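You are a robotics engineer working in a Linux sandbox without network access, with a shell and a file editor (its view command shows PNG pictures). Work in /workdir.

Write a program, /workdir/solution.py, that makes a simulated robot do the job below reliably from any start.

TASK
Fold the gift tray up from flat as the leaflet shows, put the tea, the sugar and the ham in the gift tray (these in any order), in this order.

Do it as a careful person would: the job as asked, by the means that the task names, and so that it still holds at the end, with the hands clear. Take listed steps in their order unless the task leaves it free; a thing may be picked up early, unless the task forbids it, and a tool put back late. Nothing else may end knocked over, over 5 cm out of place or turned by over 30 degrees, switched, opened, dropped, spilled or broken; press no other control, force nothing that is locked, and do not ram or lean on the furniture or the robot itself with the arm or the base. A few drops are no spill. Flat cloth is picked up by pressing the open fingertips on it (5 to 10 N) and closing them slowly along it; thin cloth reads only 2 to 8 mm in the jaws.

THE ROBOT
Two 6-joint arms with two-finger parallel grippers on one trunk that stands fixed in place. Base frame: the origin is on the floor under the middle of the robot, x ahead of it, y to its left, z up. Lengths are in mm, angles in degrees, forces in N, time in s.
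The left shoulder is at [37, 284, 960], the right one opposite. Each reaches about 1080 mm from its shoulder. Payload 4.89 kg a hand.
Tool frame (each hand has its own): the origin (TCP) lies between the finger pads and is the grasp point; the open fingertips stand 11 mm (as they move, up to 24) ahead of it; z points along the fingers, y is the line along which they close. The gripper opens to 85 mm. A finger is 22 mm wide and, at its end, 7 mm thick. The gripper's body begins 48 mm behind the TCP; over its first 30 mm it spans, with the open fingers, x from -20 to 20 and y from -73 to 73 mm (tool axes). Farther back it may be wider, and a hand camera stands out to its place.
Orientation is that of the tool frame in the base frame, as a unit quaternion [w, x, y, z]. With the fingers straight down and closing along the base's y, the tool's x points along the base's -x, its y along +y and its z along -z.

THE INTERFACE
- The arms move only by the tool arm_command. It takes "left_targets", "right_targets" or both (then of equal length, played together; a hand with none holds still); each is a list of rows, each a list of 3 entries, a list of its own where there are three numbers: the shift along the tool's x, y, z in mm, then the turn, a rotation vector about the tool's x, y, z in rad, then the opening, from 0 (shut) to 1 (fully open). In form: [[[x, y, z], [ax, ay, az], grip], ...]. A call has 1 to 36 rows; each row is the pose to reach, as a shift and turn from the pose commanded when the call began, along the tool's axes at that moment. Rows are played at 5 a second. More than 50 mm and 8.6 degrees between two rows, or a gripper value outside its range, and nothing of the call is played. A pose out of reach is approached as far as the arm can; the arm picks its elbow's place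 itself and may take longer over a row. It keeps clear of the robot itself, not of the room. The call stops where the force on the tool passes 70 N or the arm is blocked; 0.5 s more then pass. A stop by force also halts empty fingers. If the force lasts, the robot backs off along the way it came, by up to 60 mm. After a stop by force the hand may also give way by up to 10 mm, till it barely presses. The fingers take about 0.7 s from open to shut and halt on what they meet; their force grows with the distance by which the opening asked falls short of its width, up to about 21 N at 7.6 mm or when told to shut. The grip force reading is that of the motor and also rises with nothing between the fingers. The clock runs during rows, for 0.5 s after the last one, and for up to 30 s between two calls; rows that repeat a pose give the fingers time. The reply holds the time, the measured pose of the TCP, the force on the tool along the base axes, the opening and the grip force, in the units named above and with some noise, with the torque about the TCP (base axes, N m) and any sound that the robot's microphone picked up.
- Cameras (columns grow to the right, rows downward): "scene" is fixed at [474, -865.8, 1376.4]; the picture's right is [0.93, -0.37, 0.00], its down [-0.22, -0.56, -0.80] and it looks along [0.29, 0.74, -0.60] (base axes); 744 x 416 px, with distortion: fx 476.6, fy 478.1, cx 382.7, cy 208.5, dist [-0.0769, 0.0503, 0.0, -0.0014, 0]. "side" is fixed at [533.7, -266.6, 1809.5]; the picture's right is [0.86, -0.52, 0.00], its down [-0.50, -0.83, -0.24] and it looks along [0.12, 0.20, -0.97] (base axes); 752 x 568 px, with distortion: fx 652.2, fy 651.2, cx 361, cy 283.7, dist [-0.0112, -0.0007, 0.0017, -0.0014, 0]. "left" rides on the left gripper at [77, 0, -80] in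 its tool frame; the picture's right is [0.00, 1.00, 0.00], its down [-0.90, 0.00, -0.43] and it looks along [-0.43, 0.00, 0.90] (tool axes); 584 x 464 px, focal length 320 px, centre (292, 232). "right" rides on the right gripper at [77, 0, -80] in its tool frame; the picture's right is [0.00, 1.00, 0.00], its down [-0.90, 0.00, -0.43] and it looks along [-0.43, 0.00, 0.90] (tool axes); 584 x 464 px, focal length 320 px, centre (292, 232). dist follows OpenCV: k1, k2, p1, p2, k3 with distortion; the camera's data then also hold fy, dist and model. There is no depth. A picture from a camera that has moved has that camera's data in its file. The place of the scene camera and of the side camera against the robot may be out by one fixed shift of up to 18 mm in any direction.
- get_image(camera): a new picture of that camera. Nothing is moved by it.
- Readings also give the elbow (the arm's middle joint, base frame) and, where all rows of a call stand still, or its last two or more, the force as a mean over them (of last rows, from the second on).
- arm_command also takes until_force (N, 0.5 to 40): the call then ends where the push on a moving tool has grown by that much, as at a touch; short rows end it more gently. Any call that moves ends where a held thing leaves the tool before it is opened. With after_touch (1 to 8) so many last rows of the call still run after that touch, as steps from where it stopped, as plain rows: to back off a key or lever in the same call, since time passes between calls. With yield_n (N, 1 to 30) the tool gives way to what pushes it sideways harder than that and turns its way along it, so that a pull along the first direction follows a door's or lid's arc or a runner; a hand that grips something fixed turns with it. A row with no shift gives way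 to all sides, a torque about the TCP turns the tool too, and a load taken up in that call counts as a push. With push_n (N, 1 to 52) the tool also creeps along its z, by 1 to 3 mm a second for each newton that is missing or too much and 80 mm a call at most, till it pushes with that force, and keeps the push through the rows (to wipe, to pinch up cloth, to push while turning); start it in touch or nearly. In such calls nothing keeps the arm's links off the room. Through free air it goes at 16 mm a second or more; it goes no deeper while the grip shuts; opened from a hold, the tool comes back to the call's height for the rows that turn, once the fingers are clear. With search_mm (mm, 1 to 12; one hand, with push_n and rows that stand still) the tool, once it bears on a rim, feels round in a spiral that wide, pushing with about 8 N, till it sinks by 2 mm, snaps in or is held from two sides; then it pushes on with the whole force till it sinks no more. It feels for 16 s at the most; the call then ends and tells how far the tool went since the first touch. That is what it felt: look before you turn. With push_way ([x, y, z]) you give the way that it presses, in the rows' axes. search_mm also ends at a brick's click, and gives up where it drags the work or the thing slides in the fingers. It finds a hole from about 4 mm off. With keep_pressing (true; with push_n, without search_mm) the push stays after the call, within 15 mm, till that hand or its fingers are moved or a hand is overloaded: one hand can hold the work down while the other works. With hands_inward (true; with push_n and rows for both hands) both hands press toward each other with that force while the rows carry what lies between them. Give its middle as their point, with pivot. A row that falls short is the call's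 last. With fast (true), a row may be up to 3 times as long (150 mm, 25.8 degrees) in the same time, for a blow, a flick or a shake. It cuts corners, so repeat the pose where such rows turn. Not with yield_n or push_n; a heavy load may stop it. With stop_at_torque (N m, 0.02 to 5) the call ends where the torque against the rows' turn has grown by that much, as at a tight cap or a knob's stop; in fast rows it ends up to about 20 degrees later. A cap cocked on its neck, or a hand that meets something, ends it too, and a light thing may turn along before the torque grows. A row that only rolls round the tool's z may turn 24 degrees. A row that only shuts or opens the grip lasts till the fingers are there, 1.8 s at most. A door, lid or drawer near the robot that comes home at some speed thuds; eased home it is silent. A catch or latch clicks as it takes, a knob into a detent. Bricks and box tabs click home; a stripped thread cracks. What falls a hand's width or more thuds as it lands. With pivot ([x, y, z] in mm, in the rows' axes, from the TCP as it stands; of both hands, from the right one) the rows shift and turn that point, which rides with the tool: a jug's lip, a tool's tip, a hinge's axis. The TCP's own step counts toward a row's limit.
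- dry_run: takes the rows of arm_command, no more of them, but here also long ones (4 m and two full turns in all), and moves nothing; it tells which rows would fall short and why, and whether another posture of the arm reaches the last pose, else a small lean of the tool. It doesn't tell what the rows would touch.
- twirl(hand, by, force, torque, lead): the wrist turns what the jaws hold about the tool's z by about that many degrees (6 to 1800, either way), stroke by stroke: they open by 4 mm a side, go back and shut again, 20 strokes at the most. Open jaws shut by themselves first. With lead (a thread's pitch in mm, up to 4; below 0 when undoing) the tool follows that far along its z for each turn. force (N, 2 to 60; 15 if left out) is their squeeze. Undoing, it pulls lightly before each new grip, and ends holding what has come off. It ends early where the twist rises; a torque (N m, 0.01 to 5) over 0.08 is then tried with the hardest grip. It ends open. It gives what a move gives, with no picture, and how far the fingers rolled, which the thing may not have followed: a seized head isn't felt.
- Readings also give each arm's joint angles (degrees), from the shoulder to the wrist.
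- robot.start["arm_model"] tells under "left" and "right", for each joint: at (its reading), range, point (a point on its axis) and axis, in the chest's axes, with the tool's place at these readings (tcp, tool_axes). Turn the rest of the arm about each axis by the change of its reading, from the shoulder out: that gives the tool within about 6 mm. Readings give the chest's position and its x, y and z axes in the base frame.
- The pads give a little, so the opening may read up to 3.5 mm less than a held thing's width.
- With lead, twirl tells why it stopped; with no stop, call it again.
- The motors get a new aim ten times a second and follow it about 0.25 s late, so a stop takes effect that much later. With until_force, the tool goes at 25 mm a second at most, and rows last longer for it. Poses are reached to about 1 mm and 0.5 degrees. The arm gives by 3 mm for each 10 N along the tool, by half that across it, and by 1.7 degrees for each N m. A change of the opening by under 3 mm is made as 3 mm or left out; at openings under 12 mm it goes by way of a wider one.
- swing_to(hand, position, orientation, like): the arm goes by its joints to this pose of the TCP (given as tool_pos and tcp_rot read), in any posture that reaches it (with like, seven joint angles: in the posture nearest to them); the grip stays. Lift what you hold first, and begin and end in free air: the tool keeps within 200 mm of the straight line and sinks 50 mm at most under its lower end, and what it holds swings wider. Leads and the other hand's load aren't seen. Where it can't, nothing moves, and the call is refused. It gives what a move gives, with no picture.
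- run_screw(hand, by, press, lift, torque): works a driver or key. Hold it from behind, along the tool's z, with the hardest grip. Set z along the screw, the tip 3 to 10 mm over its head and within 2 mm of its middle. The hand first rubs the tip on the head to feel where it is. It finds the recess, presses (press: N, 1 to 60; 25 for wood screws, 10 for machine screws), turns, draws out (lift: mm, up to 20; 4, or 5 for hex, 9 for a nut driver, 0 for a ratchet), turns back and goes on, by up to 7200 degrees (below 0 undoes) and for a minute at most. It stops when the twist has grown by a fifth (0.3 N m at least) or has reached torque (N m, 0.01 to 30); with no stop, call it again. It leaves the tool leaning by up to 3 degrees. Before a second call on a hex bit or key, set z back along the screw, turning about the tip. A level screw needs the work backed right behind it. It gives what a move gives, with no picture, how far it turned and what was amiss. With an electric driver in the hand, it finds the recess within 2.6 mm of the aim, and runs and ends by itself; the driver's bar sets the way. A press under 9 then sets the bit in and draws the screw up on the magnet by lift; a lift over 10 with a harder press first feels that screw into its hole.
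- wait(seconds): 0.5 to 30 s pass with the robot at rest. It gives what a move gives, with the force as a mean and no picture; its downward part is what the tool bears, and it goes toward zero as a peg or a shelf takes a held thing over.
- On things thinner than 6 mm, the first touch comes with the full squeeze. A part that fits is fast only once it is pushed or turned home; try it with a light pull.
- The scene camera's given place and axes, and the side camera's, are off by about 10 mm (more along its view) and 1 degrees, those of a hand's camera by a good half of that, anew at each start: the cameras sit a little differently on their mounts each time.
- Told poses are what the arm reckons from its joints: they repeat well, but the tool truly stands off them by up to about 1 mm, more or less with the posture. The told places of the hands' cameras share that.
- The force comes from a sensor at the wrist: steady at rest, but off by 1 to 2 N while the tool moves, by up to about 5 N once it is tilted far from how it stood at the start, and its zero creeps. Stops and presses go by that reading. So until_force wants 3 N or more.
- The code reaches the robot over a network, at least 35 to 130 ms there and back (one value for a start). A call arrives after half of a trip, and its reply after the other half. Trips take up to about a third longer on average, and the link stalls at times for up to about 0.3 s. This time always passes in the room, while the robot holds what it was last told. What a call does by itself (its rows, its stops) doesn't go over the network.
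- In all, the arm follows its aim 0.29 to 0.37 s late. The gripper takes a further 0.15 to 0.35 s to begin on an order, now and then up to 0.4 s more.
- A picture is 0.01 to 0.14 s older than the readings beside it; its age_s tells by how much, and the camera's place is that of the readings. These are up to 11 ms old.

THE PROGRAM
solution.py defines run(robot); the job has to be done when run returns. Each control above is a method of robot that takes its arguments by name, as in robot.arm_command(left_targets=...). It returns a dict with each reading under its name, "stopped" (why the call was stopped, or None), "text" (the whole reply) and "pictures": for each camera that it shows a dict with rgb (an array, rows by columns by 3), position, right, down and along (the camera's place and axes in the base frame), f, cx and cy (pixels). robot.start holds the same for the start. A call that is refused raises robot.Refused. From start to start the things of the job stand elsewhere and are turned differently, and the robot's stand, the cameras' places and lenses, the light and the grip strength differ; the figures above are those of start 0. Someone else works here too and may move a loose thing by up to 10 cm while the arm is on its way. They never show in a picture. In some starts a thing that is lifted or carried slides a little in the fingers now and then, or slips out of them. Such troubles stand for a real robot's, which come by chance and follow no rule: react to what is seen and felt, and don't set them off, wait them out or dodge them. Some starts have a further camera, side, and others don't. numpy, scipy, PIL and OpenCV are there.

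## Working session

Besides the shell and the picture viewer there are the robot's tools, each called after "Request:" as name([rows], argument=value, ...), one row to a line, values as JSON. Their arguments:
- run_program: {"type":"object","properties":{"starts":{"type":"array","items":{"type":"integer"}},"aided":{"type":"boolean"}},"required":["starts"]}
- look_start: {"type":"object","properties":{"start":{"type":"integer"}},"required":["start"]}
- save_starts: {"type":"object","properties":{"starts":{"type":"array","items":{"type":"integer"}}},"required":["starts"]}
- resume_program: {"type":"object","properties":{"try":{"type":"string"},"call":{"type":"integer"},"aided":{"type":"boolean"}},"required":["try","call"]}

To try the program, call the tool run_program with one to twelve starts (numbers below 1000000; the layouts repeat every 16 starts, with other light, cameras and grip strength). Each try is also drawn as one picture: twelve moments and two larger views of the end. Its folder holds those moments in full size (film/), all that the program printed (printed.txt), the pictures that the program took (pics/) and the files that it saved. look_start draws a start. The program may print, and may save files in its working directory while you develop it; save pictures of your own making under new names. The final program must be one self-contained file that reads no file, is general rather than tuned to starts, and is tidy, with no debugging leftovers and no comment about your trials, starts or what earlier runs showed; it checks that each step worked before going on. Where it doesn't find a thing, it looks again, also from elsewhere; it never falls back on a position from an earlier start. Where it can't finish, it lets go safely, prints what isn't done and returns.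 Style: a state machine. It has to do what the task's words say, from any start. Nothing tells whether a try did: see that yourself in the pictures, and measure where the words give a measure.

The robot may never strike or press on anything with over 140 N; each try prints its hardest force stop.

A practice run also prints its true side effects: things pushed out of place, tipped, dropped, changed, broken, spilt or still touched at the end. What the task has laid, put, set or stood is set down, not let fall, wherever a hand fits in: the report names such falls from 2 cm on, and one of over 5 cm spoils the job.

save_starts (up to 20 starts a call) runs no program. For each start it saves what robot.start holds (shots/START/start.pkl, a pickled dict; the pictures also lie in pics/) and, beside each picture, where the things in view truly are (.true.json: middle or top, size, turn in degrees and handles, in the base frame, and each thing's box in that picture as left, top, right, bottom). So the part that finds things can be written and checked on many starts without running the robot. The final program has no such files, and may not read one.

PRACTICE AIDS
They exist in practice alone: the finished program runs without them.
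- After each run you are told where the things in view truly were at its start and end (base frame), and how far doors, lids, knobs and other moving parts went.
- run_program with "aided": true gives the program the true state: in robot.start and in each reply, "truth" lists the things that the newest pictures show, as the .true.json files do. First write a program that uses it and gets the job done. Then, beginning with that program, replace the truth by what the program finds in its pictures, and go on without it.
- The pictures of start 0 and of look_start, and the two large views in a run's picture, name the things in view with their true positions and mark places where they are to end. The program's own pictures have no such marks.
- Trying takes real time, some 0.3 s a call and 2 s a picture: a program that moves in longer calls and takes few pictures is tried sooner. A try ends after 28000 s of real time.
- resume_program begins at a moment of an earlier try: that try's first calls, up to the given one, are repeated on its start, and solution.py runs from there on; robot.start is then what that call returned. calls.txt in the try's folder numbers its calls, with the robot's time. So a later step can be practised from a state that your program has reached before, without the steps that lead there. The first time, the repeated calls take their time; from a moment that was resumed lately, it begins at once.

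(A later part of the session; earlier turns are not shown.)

```bash
cd /workdir; cat dev/p/c_eyes.py
```

```text
# ---------------------------------------------------------------------------------- sight

class Picture:
    """A hand camera's picture.

    Its colours are kept as tints: log red/green and log blue/green, less those of the
    table top, which takes out the light and the camera's cast.  The mount is the
    camera's error (shift and rotation vector in its own axes), found by calibration.
    """

    def __init__(self, data, mount):
        self.told_position = np.array(data["position"], float)
        self.told_axes = np.column_stack([data["right"], data["down"], data["along"]])
        self.focal, self.centre = data["f"], np.array([data["cx"], data["cy"]], float)
        self.set_mount(mount)
        log = np.log(cv2.GaussianBlur(np.asarray(data["rgb"], np.float32), (0, 0), 0.7) + 4)
        tint = np.dstack([log[..., 0] - log[..., 1], log[..., 2] - log[..., 1], log[..., 1]])
        green = (tint[..., 0] < -0.02) & (tint[..., 0] > -0.35) & (tint[..., 1] < -0.1)
        if green.mean() < 0.01:
            raise Setback("the table isn't in view")
        self.tint = tint - np.median(tint[green], axis=0)

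    def set_mount(self, mount):
        self.position = self.told_position + self.told_axes @ mount[:3]
        self.axes = self.told_axes @ Rotation.from_rotvec(np.radians(mount[3:])).as_matrix()

    def project(self, points):
        seen = (points - self.position) @ self.axes
        return self.centre + self.focal * seen[..., :2] / np.maximum(seen[..., 2:], 1.0)

    def on_plane(self, pixels, height):
        rays = np.column_stack([(pixels - self.centre) / self.focal, np.ones(len(pixels))]) @ self.axes.T
        return self.position + rays * (height - self.position[2]) / rays[:, 2:]

    def sample(self, points):
        """The tints at a two-dimensional array of points; NaN outside the picture."""
        pixels = self.project(points).astype(np.float32)
        return cv2.remap(self.tint, pixels[..., 0], pixels[..., 1], cv2.INTER_LINEAR,
                         borderValue=(np.nan,) * 3)


class Grid:
    """A square of a level plane; columns run along x and rows along y."""

    def __init__(self, middle, half_size, cell):
        self.cell = cell
        self.corner = np.array(middle, float) - half_size * (X + Y)
        steps = np.arange(0, 2 * half_size, cell)
        self.points = self.corner + steps[None, :, None] * X + steps[:, None, None] * Y

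    def point(self, column, row):
        return self.corner + self.cell * (column * X + row * Y)


def is_card(tint):
    return tint[..., 0] > 0.7


def is_table(tint):
    return (abs(tint[..., 0]) < 0.07) & (abs(tint[..., 1]) < 0.09)


def is_floor(tint):
    return (tint[..., 0] > 0.25) & (tint[..., 0] < 0.6) & (tint[..., 1] > -0.14)


def disc(radius):
    return cv2.getStructuringElement(cv2.MORPH_ELLIPSE, (2 * int(radius) + 1,) * 2)


def largest_patch(mask):
    _, labels, stats, _ = cv2.connectedComponentsWithStats(mask.astype(np.uint8))
    if len(stats) < 2:
        return np.zeros_like(mask, bool)
    return labels == 1 + np.argmax(stats[1:, cv2.CC_STAT_AREA])


def table_height(pictures):
    """The height at which the pictures agree best on where the card lies."""
    middle = np.mean([picture.position for picture in pictures], axis=0)

    def agreement(height):
        grid = Grid([middle[0] + 200, middle[1], height], 500, 5)
        tints = [picture.sample(grid.points) for picture in pictures]
        card = sum(is_card(tint).astype(int) for tint in tints)
        table = sum(is_table(tint).astype(int) for tint in tints)
        agreed = np.sum(card * (card - 1) / 2)
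        return agreed / (agreed + np.sum(card * table) + 100)

    height = max(np.arange(middle[2] - 700, middle[2] - 250, 5), key=agreement)
    return height if agreement(height) > 0.5 else None


def find_card(pictures, grid):
    """The middle of the biggest patch of red card, or None."""
    patch = largest_patch(np.any([is_card(picture.sample(grid.points)) for picture in pictures], axis=0))
    return grid.points[patch].mean(axis=0) if patch.sum() * grid.cell ** 2 > 15000 else None


def find_edge(pictures, grid):
    """A frame on the table's front edge, with v pointing off the table; or None."""
    points = []
    for picture in pictures:
        tint = picture.sample(grid.points)
        table = cv2.blur(is_table(tint).astype(np.float32), (9, 1))
        floor = cv2.blur(is_floor(tint).astype(np.float32), (9, 1))
        step = np.minimum(table[:, 12:], floor[:, :-12])
        for row in np.flatnonzero(step.max(axis=1) > 0.7):
            columns = np.flatnonzero(step[row] > 0.7)
            points.append(grid.point(columns[columns < columns[0] + 12].mean() + 6, row))
    if len(points) * grid.cell < 100:
        return None
    x, y = np.array(points)[:, :2].T
    line = least_squares(lambda p: np.r_[p[0] + p[1] * y - x, 300 * p[1]], [np.median(x), 0.0],
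                         loss="cauchy", f_scale=3.0).x
    return Frame([line[0], 0.0, grid.corner[2]], -np.degrees(np.arctan(line[1])))


def gold_line():
    """Points (u, v) along the gold border printed on the base, and its normal at each."""
    points, normals = [], []
    for sign in (1, -1):
        for u in np.linspace(-GOLD_U + 8, GOLD_U - 8, 32):
            points.append((u, sign * GOLD_V))
            normals.append((0, sign))
        for v in np.linspace(-GOLD_V + 8, GOLD_V - 8, 20):
            points.append((sign * GOLD_U, v))
            normals.append((sign, 0))
    return np.array(points), np.array(normals, float)


GOLD_POINTS, GOLD_NORMALS = gold_line()


def search_gold(picture, middle):
    """The rough frame of the gold border somewhere around a point of the table top."""
    grid = Grid(middle + CARD * Z, 260, 1.0)
    red = np.nan_to_num(picture.sample(grid.points)[..., 0])
    ground = cv2.morphologyEx(red, cv2.MORPH_CLOSE, disc(3))
    lines = np.clip((ground - red - 0.08) / 0.15, 0, 1) * (ground > 0.75)
    lines = cv2.GaussianBlur(lines.astype(np.float32), (0, 0), 2.0)[::2, ::2]
    best = (-1.0, None)
    for yaw in range(-90, 90, 2):
        spots = np.round(Frame(0 * Z, yaw).at(*GOLD_POINTS.T)[:, :2] / 2).astype(int) + 52
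        stencil = np.zeros((105, 105), np.float32)
        stencil[spots[:, 1], spots[:, 0]] = 1
        _, score, _, (column, row) = cv2.minMaxLoc(cv2.matchTemplate(lines, stencil, cv2.TM_CCORR))
        if score > best[0]:
            best = score, Frame(grid.point(2 * (column + 52), 2 * (row + 52)) - CARD * Z, yaw)
    return best[1]


def trace_gold(picture, frame, reach):
    """Which points of the border show within reach of where the frame has them, and their pixels."""
    across = np.arange(-reach - 3, reach + 3.1, 0.5)
    spots = GOLD_POINTS[:, None] + across[:, None] * GOLD_NORMALS[:, None]
    red = np.nan_to_num(picture.sample(frame.at(spots[..., 0], spots[..., 1], CARD))[..., 0])
    ground = np.minimum(red[:, :-12], red[:, 12:])
    dip = np.where(ground > 0.75, ground - red[:, 6:-6], 0)
    which = np.flatnonzero(dip.max(axis=1) > 0.12)
    peak = dip[which].argmax(axis=1)[:, None]
    weight = np.clip(dip[which] - dip[which].max(axis=1, keepdims=True) / 2, 0, None)
    weight *= abs(np.arange(dip.shape[1]) - peak) <= 4
    offset = weight @ across[6:-6] / weight.sum(axis=1)
    found = GOLD_POINTS[which] + offset[:, None] * GOLD_NORMALS[which]
    return which, picture.project(frame.at(*found.T, CARD))


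def gold_misfit(picture, frame, which, pixels):
    seen = np.column_stack(frame.local(picture.on_plane(pixels, frame.origin[2] + CARD)))
    return np.sum((seen - GOLD_POINTS[which]) * GOLD_NORMALS[which], axis=1)


def fit_gold(picture, frame, reaches, tolerance=1.0):
    """A rough frame made exact by the gold border; None if too little of that is seen."""
    height = frame.origin[2]
    for reach in reaches:
        which, pixels = trace_gold(picture, frame, reach)
        if len(which) < 30:
            return None
        fit = least_squares(lambda p: gold_misfit(picture, Frame([p[0], p[1], height], p[2]), which, pixels),
                            [*frame.origin[:2], frame.yaw], loss="soft_l1", f_scale=tolerance / 2)
        frame = Frame([*fit.x[:2], height], wrap(fit.x[2], 180))
    normals = GOLD_NORMALS[which][abs(fit.fun) < tolerance]
    return frame if len(normals) >= 35 and np.count_nonzero(normals, axis=0).min() >= 8 else None


def shows_gold(pictures, frame):
    """Whether close-up pictures show both the sides and the ends of the border where the frame has it."""
    normals = np.vstack([GOLD_NORMALS[trace_gold(picture, frame, 5)[0]] for picture in pictures])
    return np.count_nonzero(normals, axis=0).min() >= 10


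def find_tray(picture, middle, tolerance=1.0):
    """The tray's frame, from the gold border on its base; None if that isn't seen."""
    return fit_gold(picture, search_gold(picture, middle), (6, 4), tolerance)


def find_tray_uncalibrated(picture, middle):
    """The same for a camera whose distance is in doubt; sets the one at which the border fits best."""
    def try_depth(depth):
        picture.set_mount(np.array([0, 0, depth, 0, 0, 0]))
        frame = find_tray(picture, middle, 2.0)
        return frame, frame and np.sum(abs(gold_misfit(picture, frame, *trace_gold(picture, frame, 4))) < 1.0)

    return try_depth(max(range(-40, 41, 8), key=lambda depth: try_depth(depth)[1] or 0))[0]


def fit_mount(views, frame):
    """The camera's mount from its pictures of the blank at rest; None if they disagree."""
    def misfits(p):
        for picture, trace in views:
            picture.set_mount(p[:6])
            yield gold_misfit(picture, Frame([p[6], p[7], frame.origin[2]], p[8]), *trace)

    slack = np.array([6.0, 6.0, 10.0, 0.7, 0.7, 0.7])
    fit = least_squares(lambda p: np.concatenate([*misfits(p), p[:6] / slack]),
                        np.r_[np.zeros(6), frame.origin[:2], frame.yaw], loss="soft_l1", f_scale=0.7)
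    worst = max(np.percentile(abs(misfit), 75) for misfit in misfits(fit.x))
    return fit.x[:6] if worst < 1.0 and np.all(abs(fit.x[:6]) < 4 * slack) else None


# An end's three hinges (outer wall, wall top, inner wall) in each of its states.
END_SHAPES = ([("flat", (0, 0, 0))]
              + [("flat" if a < 25 else "raised", (a, 2, 2)) for a in range(10, 80, 5)]
              + [("loose", (a, 45, 55)) for a in range(45, 76, 5)]
              + [("rolled", (90, 90, 90))])
Folds = namedtuple("Folds", "walls ears ends")
FOLDED = Folds({FRONT: 90, BACK: 90}, {(end, side): 90 for end in (1, -1) for side in (FRONT, BACK)},
               {1: END_SHAPES[-1], -1: END_SHAPES[-1]})


def wall_axes(frame, side, angle):
    """The directions up a long wall and square to it, toward the tray's inside."""
    return side * cos(angle) * frame.V + sin(angle) * Z, cos(angle) * Z - side * sin(angle) * frame.V


def ear_corners(frame, folds, end, side):
    up, inward = wall_axes(frame, side, folds.walls[side])
    along = end * cos(folds.ears[end, side]) * frame.U + sin(folds.ears[end, side]) * inward
    return frame.at(end * EAR_U, side * BASE_V, CARD / 2) + EAR_OUTLINE @ np.array([along, up])


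def panels(frame, folds):
    """The corners of every panel of the tray."""
    yield frame.at(BASE_U * np.array([1, 1, -1, -1]), BASE_V * np.array([1, -1, -1, 1]), CARD / 2)
    for side, angle in folds.walls.items():
        feet = frame.at(np.array([EAR_U, -EAR_U]), side * BASE_V, CARD / 2)
        yield np.vstack([feet, feet[::-1] + WALL * wall_axes(frame, side, angle)[0]])
    for end, side in folds.ears:
        yield ear_corners(frame, folds, end, side)
    for end, (_, hinges) in folds.ends.items():
        foot = frame.at(end * BASE_U, 0, CARD / 2)
        for angle, length, half in zip(np.cumsum(hinges), (WALL, WALL_TOP, INNER_WALL), (67.5, 65, 62)):
            head = foot + length * (end * cos(angle) * frame.U + sin(angle) * Z)
            yield np.array([foot, foot, head, head]) + half * np.outer([1, -1, -1, 1], frame.V)
            foot = head


def outline(picture, frame, folds):
    """The pixels that the tray would cover."""
    mask = np.zeros(picture.tint.shape[:2], np.uint8)
    for corners in panels(frame, folds):
        cv2.fillConvexPoly(mask, np.round(8 * picture.project(corners)).astype(np.int32), 1, shift=3)
    return mask.astype(bool)


def card_evidence(picture):
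    """One where the picture shows card, minus one where it shows table or floor, else zero."""
    return is_card(picture.tint).astype(np.float32) - (is_table(picture.tint) | is_floor(picture.tint))


def follow_folded_tray(picture, frame):
    """The folded tray's frame, from its outline near the given one; None if that doesn't fit."""
    card = card_evidence(picture)

    def fit(candidate):
        return np.sum(card, where=outline(picture, candidate, FOLDED))

    for step in (32, 16, 8, 4, 2, 1, 0.5):
        while True:
            moves = [Frame(frame.at(step * u, step * v), frame.yaw + step * turn / 2)
                     for u, v, turn in np.vstack([np.zeros(3), np.eye(3), -np.eye(3)])]
            frame = max(moves, key=fit)
            if frame is moves[0]:
                break
    covered = card[outline(picture, frame, FOLDED)]
    if covered.size < 10000 or np.mean(covered > 0) < 0.25 or np.mean(covered < 0) > 0.2:
        return None
    return fit_gold(picture, frame, (8, 4)) or Frame(frame.origin, wrap(frame.yaw, 180))


def measure_folds(picture, frame):
    """The hinge angles that fit the picture best: the red outline, and the ears' pale cut edges."""
    card = card_evidence(picture)
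    pale = cv2.morphologyEx(picture.tint[..., 0], cv2.MORPH_BLACKHAT, disc(5))
    pale = cv2.GaussianBlur(np.clip(pale - 0.15, 0, 0.4), (0, 0), 1.5)
    folds = Folds({FRONT: 45, BACK: 45}, dict.fromkeys(FOLDED.ears, 0), dict.fromkeys(FOLDED.ends, END_SHAPES[0]))

    def outline_fit(_):
        return np.sum(card, where=outline(picture, frame, folds))

    def cut_edge_fit(key):
        tip, bend, root = ear_corners(frame, folds, *key)[2:]
        edge = picture.project(np.vstack([np.linspace(tip, bend, 8), np.linspace(bend, root, 12)[:8]]))
        return np.percentile(cv2.remap(pale, *edge.T[..., None].astype(np.float32), cv2.INTER_LINEAR), 30)

    def choose(part, key, choices, fit):
        scores = []
        for part[key] in choices:
            scores.append(fit(key))
        part[key] = choices[int(np.argmax(scores))]
        return max(scores)

    for _ in range(2):
        for side in folds.walls:
            choose(folds.walls, side, range(0, 101, 2), outline_fit)
        for end in folds.ends:
            choose(folds.ends, end, END_SHAPES, outline_fit)
        for key in folds.ears:
            if folds.ends[key[0]][0] in ("loose", "rolled"):
                folds.ears[key] = 90
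            elif choose(folds.ears, key, range(40, 121, 4), cut_edge_fit) < 0.07:
                choose(folds.ears, key, range(-60, 40, 4), outline_fit)
    return folds


def radius(name):
    length, width, _ = GOODS[name].size
    return length / 2 if length == width else np.hypot(length, width) / 2


def goods_mask(picture, name, grid):
    """Where on the grid the top of that thing shows, with its print filled in."""
    kind = GOODS[name]
    tint = picture.sample(grid.points + kind.size[2] * Z)
    mask = np.all(abs(tint[..., :2] - kind.tint) < kind.spread, axis=-1) & (tint[..., 2] > kind.darkest)
    mask = cv2.medianBlur(mask.astype(np.uint8), 3)
    mask = cv2.morphologyEx(mask, cv2.MORPH_CLOSE, disc(max(1, 3 / grid.cell)))
    contours, _ = cv2.findContours(mask, cv2.RETR_EXTERNAL, cv2.CHAIN_APPROX_SIMPLE)
    cv2.drawContours(mask, contours, -1, 1, cv2.FILLED)
    return cv2.morphologyEx(mask, cv2.MORPH_OPEN, disc(6 / grid.cell))


def shows_in_tray(picture, name, frame):
    grid = Grid(frame.origin + CARD * Z, 130, 1.0)
    u, v = frame.local(grid.points)
    area = np.sum(goods_mask(picture, name, grid), where=(abs(u) < BASE_U - 8) & (abs(v) < BASE_V - 2))
    return area > 0.3 * np.prod(GOODS[name].size[:2])


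def stands_on_table(picture, name, frame):
    """Whether table top shows around that thing, as it wouldn't around a patch of wall or leaflet."""
    ring = frame.origin + np.multiply.outer(radius(name) + np.array([10, 20]), [heading(a) for a in range(0, 360, 10)])
    return np.mean(is_table(picture.sample(ring))) > 0.3


def find_goods(picture, name, grid):
    """Every (misfit, frame) at which the picture shows that thing; u runs along its length."""
    length, width, height = GOODS[name].size
    mask = goods_mask(picture, name, grid)
    found = []
    for contour in cv2.findContours(mask, cv2.RETR_EXTERNAL, cv2.CHAIN_APPROX_SIMPLE)[0]:
        middle, sides, angle = cv2.minAreaRect(contour)
        for quarter in (0, 1):
            frame = Frame(grid.point(*middle), wrap(angle + 90 * quarter - 90, 180))
            seen = (np.roll(sides, quarter) + 1) * grid.cell
            camera = np.array(frame.local(picture.position))
            slant = height / (picture.position[2] - frame.origin[2])
            flank = np.clip(abs(camera) - seen / 2, 0, None) * slant
            misfit = np.abs(seen - flank - (length, width)).max()
            if misfit < 14:
                found.append((misfit, Frame(frame.at(*(-np.sign(camera) * flank / 2)), frame.yaw)))
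    return found
```

```bash
cd /workdir; sed -n 1,380p dev/p/d_job.py
```

```text
# -------------------------------------------------------------------------------- the job

TRAVEL_HEIGHT = 135.0      # of the fingertips over the table
OVERHANG_INSET = 88.0      # of the tray's middle from the edge, while a flap overhangs
TURNING_INSET = 110.0
PACKING_INSET = 135.0
END_YAW = 28.0             # turns an end flap's corner out over the edge
OVER_WALLS = 70.0          # lift of the goods on their way into the tray
FINGER_ROOM = 70.0         # that the open jaws need around the middle of a thing
LIFT_LEAN = 25.0           # of the fingers that get under a flap
CREASE_ANGLE = 152.0       # card springs back to about three fifths of its fold
EAR_CREASE_ANGLE = 152.0
MAX_VISITS = {"inspect": 80, "pack": 12, "carry": 14, "clear": 10, "slide": 9, "roll": 8}
USUAL_MAX_VISITS = 6


def clearance(tray, point):
    """How far a point lies outside the flat blank's outline."""
    u, v = tray.local(point)
    return -cv2.pointPolygonTest(BLANK_OUTLINE.astype(np.float32), (float(u), float(v)), True)


def distance(a, b):
    return np.linalg.norm((a - b)[:2])


class Job:
    """The state machine: each state is a method that returns the name of the next one."""

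    def __init__(self, robot):
        self.robot = robot
        self.arms = Arms(robot)
        self.mount = {}
        self.height = None
        self.edge = None
        self.bench_u = None
        self.survey_pictures = []
        self.tray = None
        self.folds = None
        self.move = None
        self.end = None
        self.locked = set()
        self.goods = {}
        self.packed = set()
        self.dropped = set()
        self.held = None
        self.holder = None
        self.visits = Counter()

    def run(self, state="survey"):
        while state != "done":
            self.visits[state] += 1
            if self.visits[state] > MAX_VISITS.get(state, USUAL_MAX_VISITS):
                print(f"Giving up at the step '{state}'.")
                break
            try:
                state = getattr(self, state)()
            except (Setback, self.robot.Refused) as trouble:
                print(f"Setback at the step '{state}': {trouble}")
                self.let_go()
                state = "survey" if self.tray is None else "calibrate" if len(self.mount) < 2 else "inspect"
        self.let_go()
        self.report(state == "done")

    def report(self, finished):
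        if finished:
            print("The gift tray is folded, and the tea, the sugar and the ham are in it.")
            return
        if len(self.locked) < 2:
            print("Not done: the gift tray isn't fully folded.")
        for name in GOODS:
            if name not in self.packed:
                print(f"Not done: the {name} isn't in the gift tray.")

    # ---- getting about

    def lift_clear(self, *hands):
        rise = {hand: self.height + TRAVEL_HEIGHT - self.arms.tips(hand)[2] for hand in hands}
        paths = {hand: [raised(self.arms.aim[hand], by)] for hand, by in rise.items() if by > 5}
        if paths:
            self.arms.fly(paths, step=25.0)

    def travel(self, **goals):
        """Takes hands up, across and down to poses in free air."""
        self.lift_clear(*goals)
        paths = {}
        for hand, goal in goals.items():
            now = self.arms.aim[hand]
            tips = goal.position + tip_reach(goal.opening) * goal.axes[:, 2]
            over = raised(goal, max(0.0, self.height + TRAVEL_HEIGHT - tips[2]))
            paths[hand] = [over, goal] if over.position[2] > goal.position[2] else [goal]
            if abs(yaw_of(now) - yaw_of(goal)) > 120:
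                halfway = Pose((now.position + over.position) / 2, upright(0), goal.opening)
                paths[hand].insert(0, halfway)
        self.arms.fly(paths)

    def withdraw(self, *hands):
        """Takes hands out of the way, each to its own side."""
        goals = {}
        for hand in hands:
            y = SIDE[hand] * max(SIDE[hand] * self.tray.origin[1] + 340, 260)
            goal = tips_at(np.array([max(self.edge.origin[0], 500), y, self.height + 190]), upright(0))
            if distance(self.arms.position(hand), goal.position) > 60 or self.arms.tips(hand)[2] < self.height + 120:
                goals[hand] = goal
        if goals:
            self.travel(**goals)

    def let_go(self):
        """Puts back or releases whatever is held, and takes both hands clear."""
        try:
            for hand in HANDS:
                self.arms.take_aim_from_readings(hand)
            if self.held:
                self.put_back()
            # The hand that holds the tray down goes last, so that the other can't lift it.
            for hand in sorted(HANDS, key=lambda hand: hand == self.holder):
                if self.arms.width(hand) > 1.5:
                    self.arms.set_opening(hand, min(self.arms.width(hand) + 9, FULL_OPENING))
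                if self.tray is not None:
                    self.lift_clear(hand)
            if self.tray is not None:
                self.withdraw(*HANDS)
        except (Setback, self.robot.Refused) as trouble:
            print(f"The hands couldn't get fully clear: {trouble}")

    def put_back(self):
        """Sets what is held down where it was taken from."""
        (hand, grip), self.held = self.held, None
        aim = self.arms.aim[hand]
        if self.arms.width(hand) < grip.opening + 1.5:
            return
        if distance(aim.position, grip.position) > 20:
            rise = max(0.0, grip.position[2] + OVER_WALLS - aim.position[2])
            self.arms.go(hand, [raised(aim, rise), raised(grip, OVER_WALLS)], step=25.0, turn=6.0)
        self.arms.touch(hand, raised(grip, -5), force=3.5)

    def nearer_hand(self, point):
        return min(HANDS, key=lambda hand: distance(point, ARM_BASE[hand]))

    # ---- looking

    def picture(self, hand):
        data = self.robot.get_image(camera=hand)["pictures"][hand]
        return Picture(data, self.mount.get(hand, np.zeros(6)))

    def look_at(self, hand, point, height, yaw):
        """A picture from that height, with the point in the half that the fingers leave free."""
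        axes = upright(yaw)
        camera = point + height * (Z + 0.18 * axes[:, 0])
        self.travel(**{hand: within_reach(hand, Pose(camera - axes @ CAMERA_OFFSET, axes, 0.0), point)})
        return self.picture(hand)

    def see_tray(self, hand, picture):
        if len(self.locked) == 2:
            return follow_folded_tray(picture, self.tray)
        return (find_tray if hand in self.mount else find_tray_uncalibrated)(picture, self.tray.origin)

    def look_at_tray(self):
        """Finds the tray from straight above, following it if it has been moved."""
        for attempt in range(5):
            hand = self.nearer_hand(self.tray.origin)
            self.withdraw(OTHER[hand])
            picture = self.look_at(hand, self.tray.origin, 330, self.tray.yaw)
            expected, found = self.tray, self.see_tray(hand, picture)
            if found is None:
                self.scan(wide=attempt > 0)
                middle = find_card(self.survey_pictures, self.table_grid(4.0))
                found = expected if middle is None else Frame(middle, 0.0)
            elif found.near(expected, 18, 12):
                self.tray = found
                return picture
            self.tray = found
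        raise Setback("the tray isn't to be seen")

    def table_grid(self, cell):
        return Grid([750.0, 0.0, self.height], 750, cell)

    def scan(self, wide=False):
        """Pictures of the whole table from high up."""
        if self.height is not None:
            self.lift_clear(*HANDS)
        spots = [(500, 230), (690, 250)] + [(600, 480), (480, 150)] * wide
        self.survey_pictures = []
        for x, y in spots:
            self.arms.fly({hand: [Pose(np.array([x, SIDE[hand] * y, 1130.0]), upright(0), 0.0)]
                           for hand in HANDS})
            self.survey_pictures += [self.picture(hand) for hand in HANDS]

    def note_goods(self, pictures, grid, names=tuple(GOODS)):
        """Updates the places of those goods that show on the table; returns their names."""
        seen = set()
        for name in names:
            found = [(misfit, frame) for picture in pictures for misfit, frame in find_goods(picture, name, grid)
                     if stands_on_table(picture, name, frame) or self.in_tray(frame.origin)]
            if found:
                self.goods[name] = min(found, key=lambda item: item[0])[1]
                seen.add(name)
        return seen

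    # ---- states: getting ready

    def survey(self):
        """Finds the table, its front edge, the blank and the goods."""
        self.scan(wide=self.visits["survey"] > 1)
        self.height = table_height(self.survey_pictures)
        if self.height is None:
            raise Setback("no blank is to be seen")
        middle = find_card(self.survey_pictures, self.table_grid(4.0))
        self.edge = find_edge(self.survey_pictures, self.table_grid(3.0))
        if middle is None or self.edge is None:
            raise Setback("the blank or the table's edge isn't to be seen")
        self.tray = Frame(middle, 0.0)
        return "calibrate"

    def calibrate(self):
        """Feels the table's height, and measures the hand cameras' mounts on the blank."""
        self.look_at_tray()
        first = self.nearer_hand(self.tray.origin)
        if not self.mount:
            self.feel_height(first)
        for hand in (first, OTHER[first]):
            if hand in self.mount:
                continue
            self.withdraw(OTHER[hand])
            views = []
            for height, yaw in ((330, 0), (240, -70), (210, 0), (240, 70)):
                picture = self.look_at(hand, self.tray.origin, height, yaw)
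                frame = self.see_tray(hand, picture)
                if frame is not None:
                    views.append((picture, trace_gold(picture, frame, 4)))
            mount = fit_mount(views, self.tray) if len(views) >= 3 else None
            if mount is None:
                raise Setback("the views of the blank disagree")
            self.mount[hand] = mount
        self.scan()
        self.edge = find_edge(self.survey_pictures, self.table_grid(3.0)) or self.edge
        if len(self.note_goods(self.survey_pictures, self.table_grid(2.0))) < len(GOODS):
            self.scan(wide=True)
            self.note_goods(self.survey_pictures, self.table_grid(2.0))
        return "inspect"

    def feel_height(self, hand):
        spot = self.tray.origin
        pose = within_reach(hand, tips_at(spot, upright(0)), spot)
        self.travel(**{hand: raised(pose, 55)})
        if not any(self.arms.touch(hand, raised(pose, -depth)) for depth in (-8, 8, 24, 40)):
            raise Setback("the table isn't felt where it was seen")
        self.height = self.arms.tips(hand)[2] - CARD
        for frame in (self.tray, self.edge):
            frame.origin[2] = self.height

    def bench(self, inset, yaw=0.0):
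        """The place at the table's edge where the tray is worked on."""
        return Frame(self.edge.at(self.bench_u, -inset), self.edge.yaw + yaw)

    def sweep(self):
        """The frames that the blank still has to pass through."""
        frames = [self.bench(inset, yaw) for inset in (OVERHANG_INSET, TURNING_INSET) for yaw in range(0, 180, 10)]
        goal = frames[-1].origin
        return frames + [self.tray.toward(goal, share, 0.0) for share in np.linspace(0, 1, 12)]

    def in_the_way(self):
        frames = self.sweep()
        return [name for name, good in self.goods.items()
                if min(clearance(frame, good.origin) for frame in frames)
                < min(radius(name) + 12, clearance(self.tray, good.origin) - 2)]

    def choose_bench(self):
        """Picks the place along the edge from which the fewest goods have to be moved."""
        costs = {}
        for self.bench_u in range(-60, 61, 10):
            costs[self.bench_u] = 100 * len(self.in_the_way()) + abs(self.bench_u)
        self.bench_u = min(costs, key=costs.get)

    def inspect(self):
        """Measures the tray's place and folds, and chooses what to do next."""
        picture = self.look_at_tray()
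        self.folds = walls, ears, ends = measure_folds(picture, self.tray)
        self.locked = {end for end in self.locked if ends[end][0] == "rolled"}
        if len(self.locked) == 2:
            return self.next_packing_step(picture)
        self.note_goods([picture], Grid(self.tray.origin, 330, 1.5))
        if self.bench_u is None:
            self.choose_bench()

        ears_out = [key for key, angle in ears.items() if angle < 40]
        uncreased = [side for side in (FRONT, BACK)
                     if walls[side] < (78 if len(ears_out) == 4 else 45)]
        if uncreased:
            if self.in_the_way():
                return "clear"
            bench = self.bench(OVERHANG_INSET)
            if max(walls.values()) < 45:
                return "long_wall" if self.lies_at(bench) else "slide"
            if uncreased[0] == BACK:
                return self.by_way_of(bench, "long_wall", half_turn=True)
            return self.by_way_of(bench, "long_wall")
        if ears_out:
            self.end = ears_out[0][0]
            return self.by_way_of(self.bench(OVERHANG_INSET), "ears")
        for self.end in (1, -1):
            if ends[self.end][0] == "flat":
                return self.by_way_of(self.bench(TURNING_INSET, self.end * END_YAW), "outer_wall")
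        self.end = next(end for end in (1, -1) if end not in self.locked)
        return self.by_way_of(self.bench(PACKING_INSET), "roll")

    def lies_at(self, goal):
        u, v = goal.local(self.tray.origin)
        return abs(u) < 25 and abs(v) < 9 and abs(wrap(self.tray.yaw - goal.yaw, 180)) < 5

    def by_way_of(self, goal, state, half_turn=False):
        """That state if the tray lies at the goal, else the state that carries it there."""
        if self.lies_at(goal) and not half_turn:
            return state
        turn = wrap(goal.yaw - self.tray.yaw, 180)
        self.move = goal, turn - half_turn * np.copysign(180, turn)
        return "carry"

    def clear(self):
        """Sets one of the goods aside, out of the blank's way."""
        name = self.in_the_way()[0]
        hand = self.locate(name)
        if name in self.in_the_way():
            spot = self.free_spot(name, hand)
            grip = self.pick_up(name, hand)
            goal = within_reach(hand, grip._replace(position=grip.position + spot - self.goods[name].origin),
                                spot, grip.axes[:, 1])
            self.bring(name, hand, [raised(goal, 35)])
            self.set_down(name, hand, goal)
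            self.goods[name] = Frame(spot, self.goods[name].yaw)
        return "inspect"

    def free_spot(self, name, hand):
        """The nearest bare piece of table that the blank won't sweep."""
        grid = self.table_grid(5.0)
        here = self.goods[name].origin
        bare = np.any([is_table(picture.sample(grid.points)) for picture in self.survey_pictures], axis=0)
        bare |= np.linalg.norm(grid.points - here, axis=-1) < radius(name) + 25
        bare = cv2.morphologyEx(bare.astype(np.uint8), cv2.MORPH_CLOSE, disc(2))
        spots = grid.points[::3, ::3][cv2.erode(bare, disc((radius(name) + 35) / grid.cell))[::3, ::3] > 0]
        frames = self.sweep()
        others = [good.origin for other, good in self.goods.items() if other != name]
        for spot in sorted(spots, key=lambda spot: distance(spot, here)):
            if (420 < distance(spot, ARM_BASE[hand]) < 860
                    and all(distance(spot, other) > 120 for other in others)
                    and all(clearance(frame, spot) > radius(name) + 35 for frame in frames)):
                return spot
        raise Setback(f"there is no free place for the {name}")

    def slide(self):
        """Slides and turns the flat blank to the table's edge, under both hands' fingertips."""
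        tray, goal = self.tray, self.bench(OVERHANG_INSET)
        turn = wrap(goal.yaw - tray.yaw, 180)
        # The fingertips keep off the slots: they bear on the end flaps, or for a wide turn on the long walls.
        skew, reach = (min(abs(turn) / 2, 15), 122) if abs(turn) < 60 else (45, 105)
        line = Frame(tray.origin, goal.yaw - turn + np.copysign(skew, turn))
        poses = {}
        for hand in HANDS:
            spot = line.at(reach * SIDE[hand], 0, CARD)
            poses[hand] = tips_at(spot, leaning(line.yaw, SIDE[hand] * line.U + line.V / 2, 12))
        self.withdraw(*HANDS)
        self.travel(**{hand: raised(pose, 35) for hand, pose in poses.items()})
        for hand, pose in poses.items():
            self.touch_card(hand, pose)
        self.arms.play({hand: [self.arms.aim[hand]] * 3 for hand in HANDS}, push_n=12, keep_pressing=True)
        if not shows_gold([self.picture(hand) for hand in HANDS], tray):
            raise Setback("the blank has moved")
        turning = self.bench(TURNING_INSET).origin if abs(turn) > 15 else goal.origin
        stages = [(turning, angle) for angle in np.linspace(0, turn, 2 + int(abs(turn) / 5))] + [(goal.origin, turn)]
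        paths = {}
        for hand in HANDS:
            turned = [(place, swung(self.arms.aim[hand], tray.origin, spin(Z, angle))) for place, angle in stages]
            paths[hand] = [pose._replace(position=pose.position + place - tray.origin) for place, pose in turned]
        self.arms.play(paths, step=12.0, turn=5.0, push_n=12, keep_pressing=True)
        self.tray = goal
        self.lift_clear(*HANDS)
        return "inspect"

    def touch_card(self, hand, pose):
        """Comes down on flat card, and checks that it is met at the right height."""
```

```bash
cd /workdir; sed -n 380,730p dev/p/d_job.py
```

```text
        """Comes down on flat card, and checks that it is met at the right height."""
        if not self.arms.touch(hand, raised(pose, -6)) or abs(self.arms.position(hand)[2] - pose.position[2]) > 6:
            raise Setback("the card isn't felt where it was seen")

    def carry(self):
        """Takes the tray by a standing long wall, and slides it to the chosen place and yaw."""
        tray, (goal, turn) = self.tray, self.move
        walls = self.folds.walls
        side = min((side for side in (BACK, FRONT) if walls[side] > 45), key=walls.get)
        yaw = min((tray.yaw - 90, tray.yaw + 90), key=lambda yaw: max(abs(yaw), abs(yaw + turn)))
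        hand = self.nearer_hand(tray.origin)
        grip = tips_at(tray.at(0, side * (BASE_V + 1), 30), upright(yaw))
        self.withdraw(OTHER[hand])
        self.travel(**{hand: raised(grip, 45)._replace(opening=45.0)})
        if self.arms.go(hand, [grip._replace(opening=45.0)], step=5.0, until_force=4):
            raise Setback("the fingers met the wall's edge")
        self.arms.set_opening(hand, 0.0)
        if not 1.0 < self.arms.width(hand) < 6.0:
            raise Setback("the wall isn't between the fingers")
        path = []
        for share in np.linspace(0, 1, 3 + int(abs(turn) / 6))[1:]:
            pose = swung(grip, tray.origin, spin(Z, share * turn))
            path.append(pose._replace(position=pose.position + share * (goal.origin - tray.origin) + 0.5 * Z))
        self.tray = goal
        self.arms.go(hand, path, step=15.0)
        self.arms.set_opening(hand, 40.0)
        return "inspect"

    # ---- states: folding

    def hold_base(self, worker):
        """Has the other hand press the base down, and the worker look where the tray then lies."""
        self.holder = holder = OTHER[worker]
        tray = self.tray
        self.withdraw(worker)
        pose = tips_at(tray.at(52 * SIDE[holder], -8, CARD), leaning(tray.yaw, SIDE[holder] * tray.U, 9))
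        self.travel(**{holder: raised(pose, 75)})
        self.touch_card(holder, pose)
        self.arms.press(holder, 25)
        found = self.see_tray(worker, self.look_at(worker, tray.at(85 * SIDE[worker], 0), 280, tray.yaw))
        if found is None or not found.near(tray, 8, 4):
            raise Setback("the tray has moved")
        self.tray = found
        return found

    def get_under(self, hand, outside, under):
        """Brings the fingertips down beside an overhanging flap, and in below it."""
        self.travel(**{hand: raised(outside, 50)})
        if self.arms.go(hand, [outside, under], step=5.0, until_force=8):
            self.arms.go(hand, [outside._replace(position=outside.position + 15 * self.edge.V)])
            raise Setback("something is in the way at the table's edge")

    def long_wall(self):
        """Lifts the overhanging long wall, and creases it far enough to stay upright."""
        hand = "left"
        tray = self.hold_base(hand)

        def nail(v, z, lean=LIFT_LEAN):
            return nail_at(tray.at(60 * SIDE[hand], v, z), leaning(tray.yaw, tray.V, lean))

        def behind_wall(angle):
            lean, reach = np.interp(angle, [96, 135], [LIFT_LEAN, 18]), np.interp(angle, [96, 130], [42, 47])
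            return nail(BASE_V + reach * cos(angle) + CARD / 2 * sin(angle),
                        CARD / 2 + reach * sin(angle) - CARD / 2 * cos(angle), lean)

        def felt_angle():
            point = self.arms.tips(hand) - FINGER_HALF_WIDTH * self.arms.axes(hand)[:, 0]
            return bearing([tray.local(point)[1] - BASE_V, point[2] - self.height - CARD / 2]) - 2

        self.get_under(hand, nail(132, -30), nail(109, -30))
        self.arms.go(hand, [behind_wall(angle) for angle in range(0, 151, 10)], step=7.0)
        for angle in range(156, 181, 3):
            self.arms.go(hand, [behind_wall(angle)] * 2)
            if felt_angle() > CREASE_ANGLE - 2 or np.linalg.norm(self.arms.force(hand)) > 30:
                break
        self.arms.wait(8)
        self.arms.go(hand, [behind_wall(angle) for angle in range(150, 74, -15)] + [nail(110, 70)], step=15.0)
        return "inspect"

    def ears(self):
        """Folds the ears of one end in, well past square, so that they stay about square."""
        end, hand = self.end, HAND[self.end]
        tray = self.hold_base(hand)
        axes = leaning(tray.yaw, end * tray.U, 5)

        def behind_ear(side, angle, gap=14.0, height=22.0):
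            return tips_at(tray.at(end * (EAR_U + 38 * cos(angle) + gap * sin(angle)),
                                   side * (BASE_V + 2 - 38 * sin(angle) + gap * cos(angle)), height), axes)

        for side in (FRONT, BACK):
            if self.folds.ears[end, side] < 40:
                self.travel(**{hand: behind_ear(side, -40, gap=28.0)})
                self.arms.go(hand, [behind_ear(side, angle) for angle in np.linspace(-30, EAR_CREASE_ANGLE, 14)],
                             step=9.0)
                self.arms.wait(6)
                self.arms.go(hand, [behind_ear(side, angle) for angle in (125, 100, 75, 55)], step=15.0)
        return "inspect"

    def outer_wall(self):
        """Lifts an end flap by its overhanging side, till the outer wall stands against the ears."""
        end, hand = self.end, HAND[self.end]
        tray = self.hold_base(hand)

        def behind_flap(angle, v=50.0):
            return nail_at(tray.at(end * (BASE_U + 95 * cos(angle) + 9 * sin(angle)), v, 95 * sin(angle) - 30 * cos(angle)),
                           leaning(tray.yaw, tray.V, LIFT_LEAN))

        self.get_under(hand, behind_flap(0, v=73.0), behind_flap(0))
        self.arms.go(hand, [behind_flap(angle) for angle in [*range(10, 101, 10), *[100] * 6]], step=9.0)
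        self.arms.go(hand, [behind_flap(angle) for angle in range(90, 29, -15)] + [behind_flap(30, v=80.0)], step=15.0)
        return "inspect"

    def jaws(self, inner, outer):
        """The pose that has the two fingertips at these places (u, z) of the end that is worked on."""
        tray = self.tray
        across = np.subtract(outer, inner)
        u, z = np.add(outer, inner) / 2
        return tips_at(tray.at(self.end * u, 0, z), leaning(tray.yaw, self.end * tray.U, -bearing(across)),
                       np.hypot(*across))

    def astride(self, u, z, opening):
        """The upright pose that has the inner fingertip at (u, z)."""
        return self.jaws((u, z), (u + opening, z))

    def roll(self):
        """Rolls an end flap over the ears and down inside, and presses its tabs into the slots."""
        hand = HAND[self.end]
        self.hold_base(hand)
        self.arms.clicks = 0
        take_flap = {"raised": self.bend_flap, "loose": self.gather_flap, "rolled": self.straddle_flap}
        take_flap[self.folds.ends[self.end][0]](hand)
        tucked = any(self.tuck_flap(hand, tilt) for tilt in (10, 14, 18))
        self.squeeze(hand, [self.astride(98, 7, 13)] * tucked + [self.astride(90, 10, 30)])
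        self.arms.fly({hand: [self.astride(90, 80, 30)]}, step=20.0)
        if not tucked:
            raise Setback("the inner wall won't go against the ears")
        self.press_tabs(hand)
        return "inspect"

    def bend_flap(self, hand):
        """Pushes a straight flap upright, and bends it down over the ears."""
        self.travel(**{hand: self.astride(235, 55, 70)})
        self.arms.go(hand, [self.astride(120 + 117 * cos(angle), 117 * sin(angle) - 15, 70)
                            for angle in range(40, 91, 10)], step=10.0)
        self.arms.go(hand, [self.astride(105 + 40 * cos(angle) + 2 * sin(angle), 58 + 40 * sin(angle) - 2 * cos(angle), 70)
                            for angle in range(100, 176, 15)], step=6.0)
        creasing = (65, 55, 65), (66, 47, 55), (70, 40, 48), (75, 33, 40), (80, 26, 35)
        self.squeeze(hand, [self.astride(*point) for point in creasing])
        # A well creased wall top is what later pushes the tabs into the slots.
        self.arms.wait(6)

    def gather_flap(self, hand):
        """Takes a flap that has sprung back into an arch between the jaws, and bends it down again."""
        self.travel(**{hand: self.jaws((106, 115), (175, 67))})
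        if self.arms.go(hand, [self.jaws((76, 72), (145, 24))], step=5.0, until_force=6):
            raise Setback("the fingers met the flap")
        self.arms.go(hand, [self.jaws((42, 72), (111, 24))], step=4.0)
        self.squeeze(hand, [self.jaws((55, 63), (111, 24)), self.jaws((63, 54), (112, 26)), self.jaws((66, 47), (113, 28)),
                            self.jaws((70, 40), (114, 31)), self.astride(75, 33, 40)])

    def straddle_flap(self, hand):
        """Takes a flap that is rolled, but not locked, between the jaws."""
        self.travel(**{hand: self.astride(70, 80, 55)})
        if self.arms.go(hand, [self.astride(70, 20, 55)], step=5.0, until_force=6):
            raise Setback("the fingers met the flap")

    def tuck_flap(self, hand, tilt):
        """Pinches the inner wall against the ears and draws it down; returns whether it got there.

        The jaws are tilted so that the inner finger rises as it shuts: its friction then
        lifts the tabs over the base instead of jamming them on it.
        """
        def pinch(u, z, angle):
            outer = BASE_U + CARD / 2 + 40 * sin(angle)
            return self.jaws((u, z), (outer, z + (outer - u) * sin(angle) / cos(angle)))

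        self.squeeze(hand, [pinch(80, 16, tilt / 2)] + [pinch(u, 9, tilt) for u in range(80, 101, 4)]
                     + [pinch(101, 9, tilt / 2), pinch(101, 10, 0)])
        if self.arms.width(hand) > 13:
            return False
        self.squeeze(hand, [self.astride(104.5, 10, 0), self.astride(104.5, 5, 0)])
        return True

    def squeeze(self, hand, path):
        """Plays a path with pauses in which the fingers catch up with the arm."""
        self.arms.go(hand, [pose for pose in path for _ in range(3)], step=4.0)

    def press_tabs(self, hand):
        """Presses on the double wall; it is locked if its tabs have clicked or it sinks to its full depth."""
        seated = tips_at(self.tray.at(self.end * 102, 0, WALL + CARD / 2), upright(self.tray.yaw))
        self.arms.fly({hand: [raised(seated, 22)]})
        if not self.arms.touch(hand, raised(seated, -3)) or self.arms.position(hand)[2] > seated.position[2] + 7:
            raise Setback("the end wall hasn't stayed rolled")
        self.arms.press(hand, 22, rows=6)
        if self.arms.position(hand)[2] < seated.position[2] + 1.5 or self.arms.clicks >= 2:
            self.locked.add(self.end)
        self.arms.fly({hand: [raised(seated, 22)]})

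    # ---- states: packing

    def next_packing_step(self, picture):
        self.packed |= {name for name in GOODS.keys() - self.dropped if shows_in_tray(picture, name, self.tray)}
        return "done" if len(self.packed) == len(GOODS) else "pack"

    def gap_to_tray(self, point):
        """How far a point lies outside the folded tray's walls."""
        u, v = self.tray.local(point)
        return max(abs(u) - BASE_U, abs(v) - BASE_V)

    def in_tray(self, point):
        return len(self.locked) == 2 and self.gap_to_tray(point) < -10

    def pack(self):
        """Puts the next of the goods in its place in the tray; one that fell in is set down anew."""
        name = next(name for name in GOODS if name not in self.packed)
        fell = name in self.dropped
        self.dropped.discard(name)
        hand = self.locate(name)
        found_at = self.goods[name].origin
        if self.in_tray(found_at) and not fell:
            self.packed.add(name)
            return "inspect"
        if not self.in_tray(found_at) and self.gap_to_tray(found_at) < FINGER_ROOM:
            return self.make_room(found_at)
        grip = self.pick_up(name, hand)
        taken_from = self.goods[name].origin
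        u, v = GOODS[name].place

        def bringing_to(spot):
            pose = swung(grip, taken_from, spin(Z, self.tray.yaw - bearing(grip.axes[:, 1]) + 90))
            return pose._replace(position=pose.position + spot - taken_from)

        # It travels low, and rises only as it nears the tray.
        share = max(0.0, 1 - 190 / distance(taken_from, self.tray.origin))
        near = grip._replace(position=grip.position + share * (self.tray.origin - taken_from))
        self.bring(name, hand, [raised(near, 35), raised(near, OVER_WALLS)])
        for _ in range(3):
            expected, over = self.tray, self.tray.at(u, 0, CARD + OVER_WALLS)
            self.bring(name, hand, [bringing_to(over)])
            picture = self.picture(hand)
            found = self.see_tray(hand, picture)
            if found is None:
                raise Setback("the tray isn't under the hand")
            if found.near(expected, 10, 5):
                break
            self.tray = found
        else:
            raise Setback("the tray doesn't lie still")
        seen = find_goods(picture, name, Grid(over, 90, 1.0))
        slip = min(seen, key=lambda item: item[0])[1].origin - over if seen else np.zeros(3)
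        spot = self.tray.at(u, v, CARD) - slip
        self.bring(name, hand, [bringing_to(spot + OVER_WALLS * Z)])
        self.set_down(name, hand, bringing_to(spot))
        self.goods[name] = Frame(self.tray.at(u, v), 0.0)
        return "inspect"

    def make_room(self, point):
        """Has the tray slid away from a thing that lies too near it for the fingers."""
        away = self.tray.origin - point
        u, v = self.edge.local(self.tray.origin + FINGER_ROOM * away / np.linalg.norm(away))
        self.move = Frame(self.edge.at(u, min(v, -OVERHANG_INSET)), self.tray.yaw), 0.0
        return "carry"

    def locate(self, name):
        """Finds one of the goods from close by; returns the hand that is over it."""
        for attempt in range(5):
            if name in self.goods:
                expected = self.goods[name]
                hand = self.nearer_hand(expected.origin)
                self.withdraw(OTHER[hand])
                picture = self.look_at(hand, expected.origin, 250, 0.0)
                if self.note_goods([picture], Grid(expected.origin, 220, 1.0), [name]):
                    if distance(self.goods[name].origin, expected.origin) < 30:
                        return hand
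                    continue
            self.scan(wide=attempt > 0)
            self.note_goods(self.survey_pictures, self.table_grid(2.0), [name])
        raise Setback(f"the {name} isn't to be seen")

    def grip_pose(self, name, hand):
        good, kind = self.goods[name], GOODS[name]
        length, width, _ = kind.size
        if length == width and self.in_tray(good.origin):
            yaw = self.tray.yaw
        elif length == width:
            others = [other.origin for other in self.goods.values() if other is not good]

            def crowding(yaw):
                fingers = [Frame(good.origin, yaw).at(side * 45, 0) for side in (1, -1)]
                room = min([distance(finger, other) for finger in fingers for other in others] + [85])
                return abs(yaw) / 20 - room

            yaw = min(range(-75, 91, 15), key=crowding)
        else:
            yaw = wrap(good.yaw + 90 * (kind.span == width), 180)
        pose = tips_at(good.origin + 6 * Z, upright(yaw), kind.span)
        return within_reach(hand, pose, good.origin + 6 * Z, pose.axes[:, 1])

    def pick_up(self, name, hand):
        """Grips one of the goods and lifts it a little; returns the pose in which it was taken."""
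        width = GOODS[name].span
        opening = min(width + (10 if self.in_tray(self.goods[name].origin) else 24), FULL_OPENING)
        for _ in range(3):
            expected = self.goods[name]
            hover = raised(self.grip_pose(name, hand), 40)._replace(opening=opening)
            if distance(self.arms.position(hand), hover.position) > 15 or self.arms.tips(hand)[2] > self.height + 80:
                self.travel(**{hand: hover})
            if not self.note_goods([self.picture(hand)], Grid(expected.origin, 160, 1.0), [name]):
                raise Setback(f"the {name} is no longer there")
            if self.goods[name].near(expected, 12, 12 if GOODS[name].size[0] != GOODS[name].size[1] else 180):
                break
        else:
            raise Setback(f"the {name} doesn't lie still")
        grip = self.grip_pose(name, hand)
        self.arms.go(hand, [raised(grip, 30)._replace(opening=opening)])
        if self.arms.go(hand, [grip._replace(opening=opening)], step=4.0, until_force=4):
            raise Setback(f"the fingers met something beside the {name}")
        self.arms.set_opening(hand, width - 6)
        grip = grip._replace(opening=width - 6)
        self.held = hand, grip
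        self.bring(name, hand, [raised(grip, 35)])
        return grip

    def bring(self, name, hand, path):
        """Moves what is held along a path, checking the hold before and after."""
        for poses in ([], path):
            if poses:
                self.arms.go(hand, poses, step=25.0, turn=6.0)
            if abs(self.arms.width(hand) - GOODS[name].span + 1) > 4:
                self.held = None
                self.dropped.add(name)
                raise Setback(f"the {name} isn't held")

    def set_down(self, name, hand, pose):
        met = self.arms.touch(hand, raised(pose, -5), force=3.5)
        self.bring(name, hand, [])
        if not met:
            raise Setback(f"the {name} met no ground")
        if self.arms.position(hand)[2] > pose.position[2] + 12:
            raise Setback(f"the {name} met something on the way down")
        self.arms.set_opening(hand, GOODS[name].span + 7)
        self.held = None
        self.lift_clear(hand)


def run(robot):
    Job(robot).run()
```

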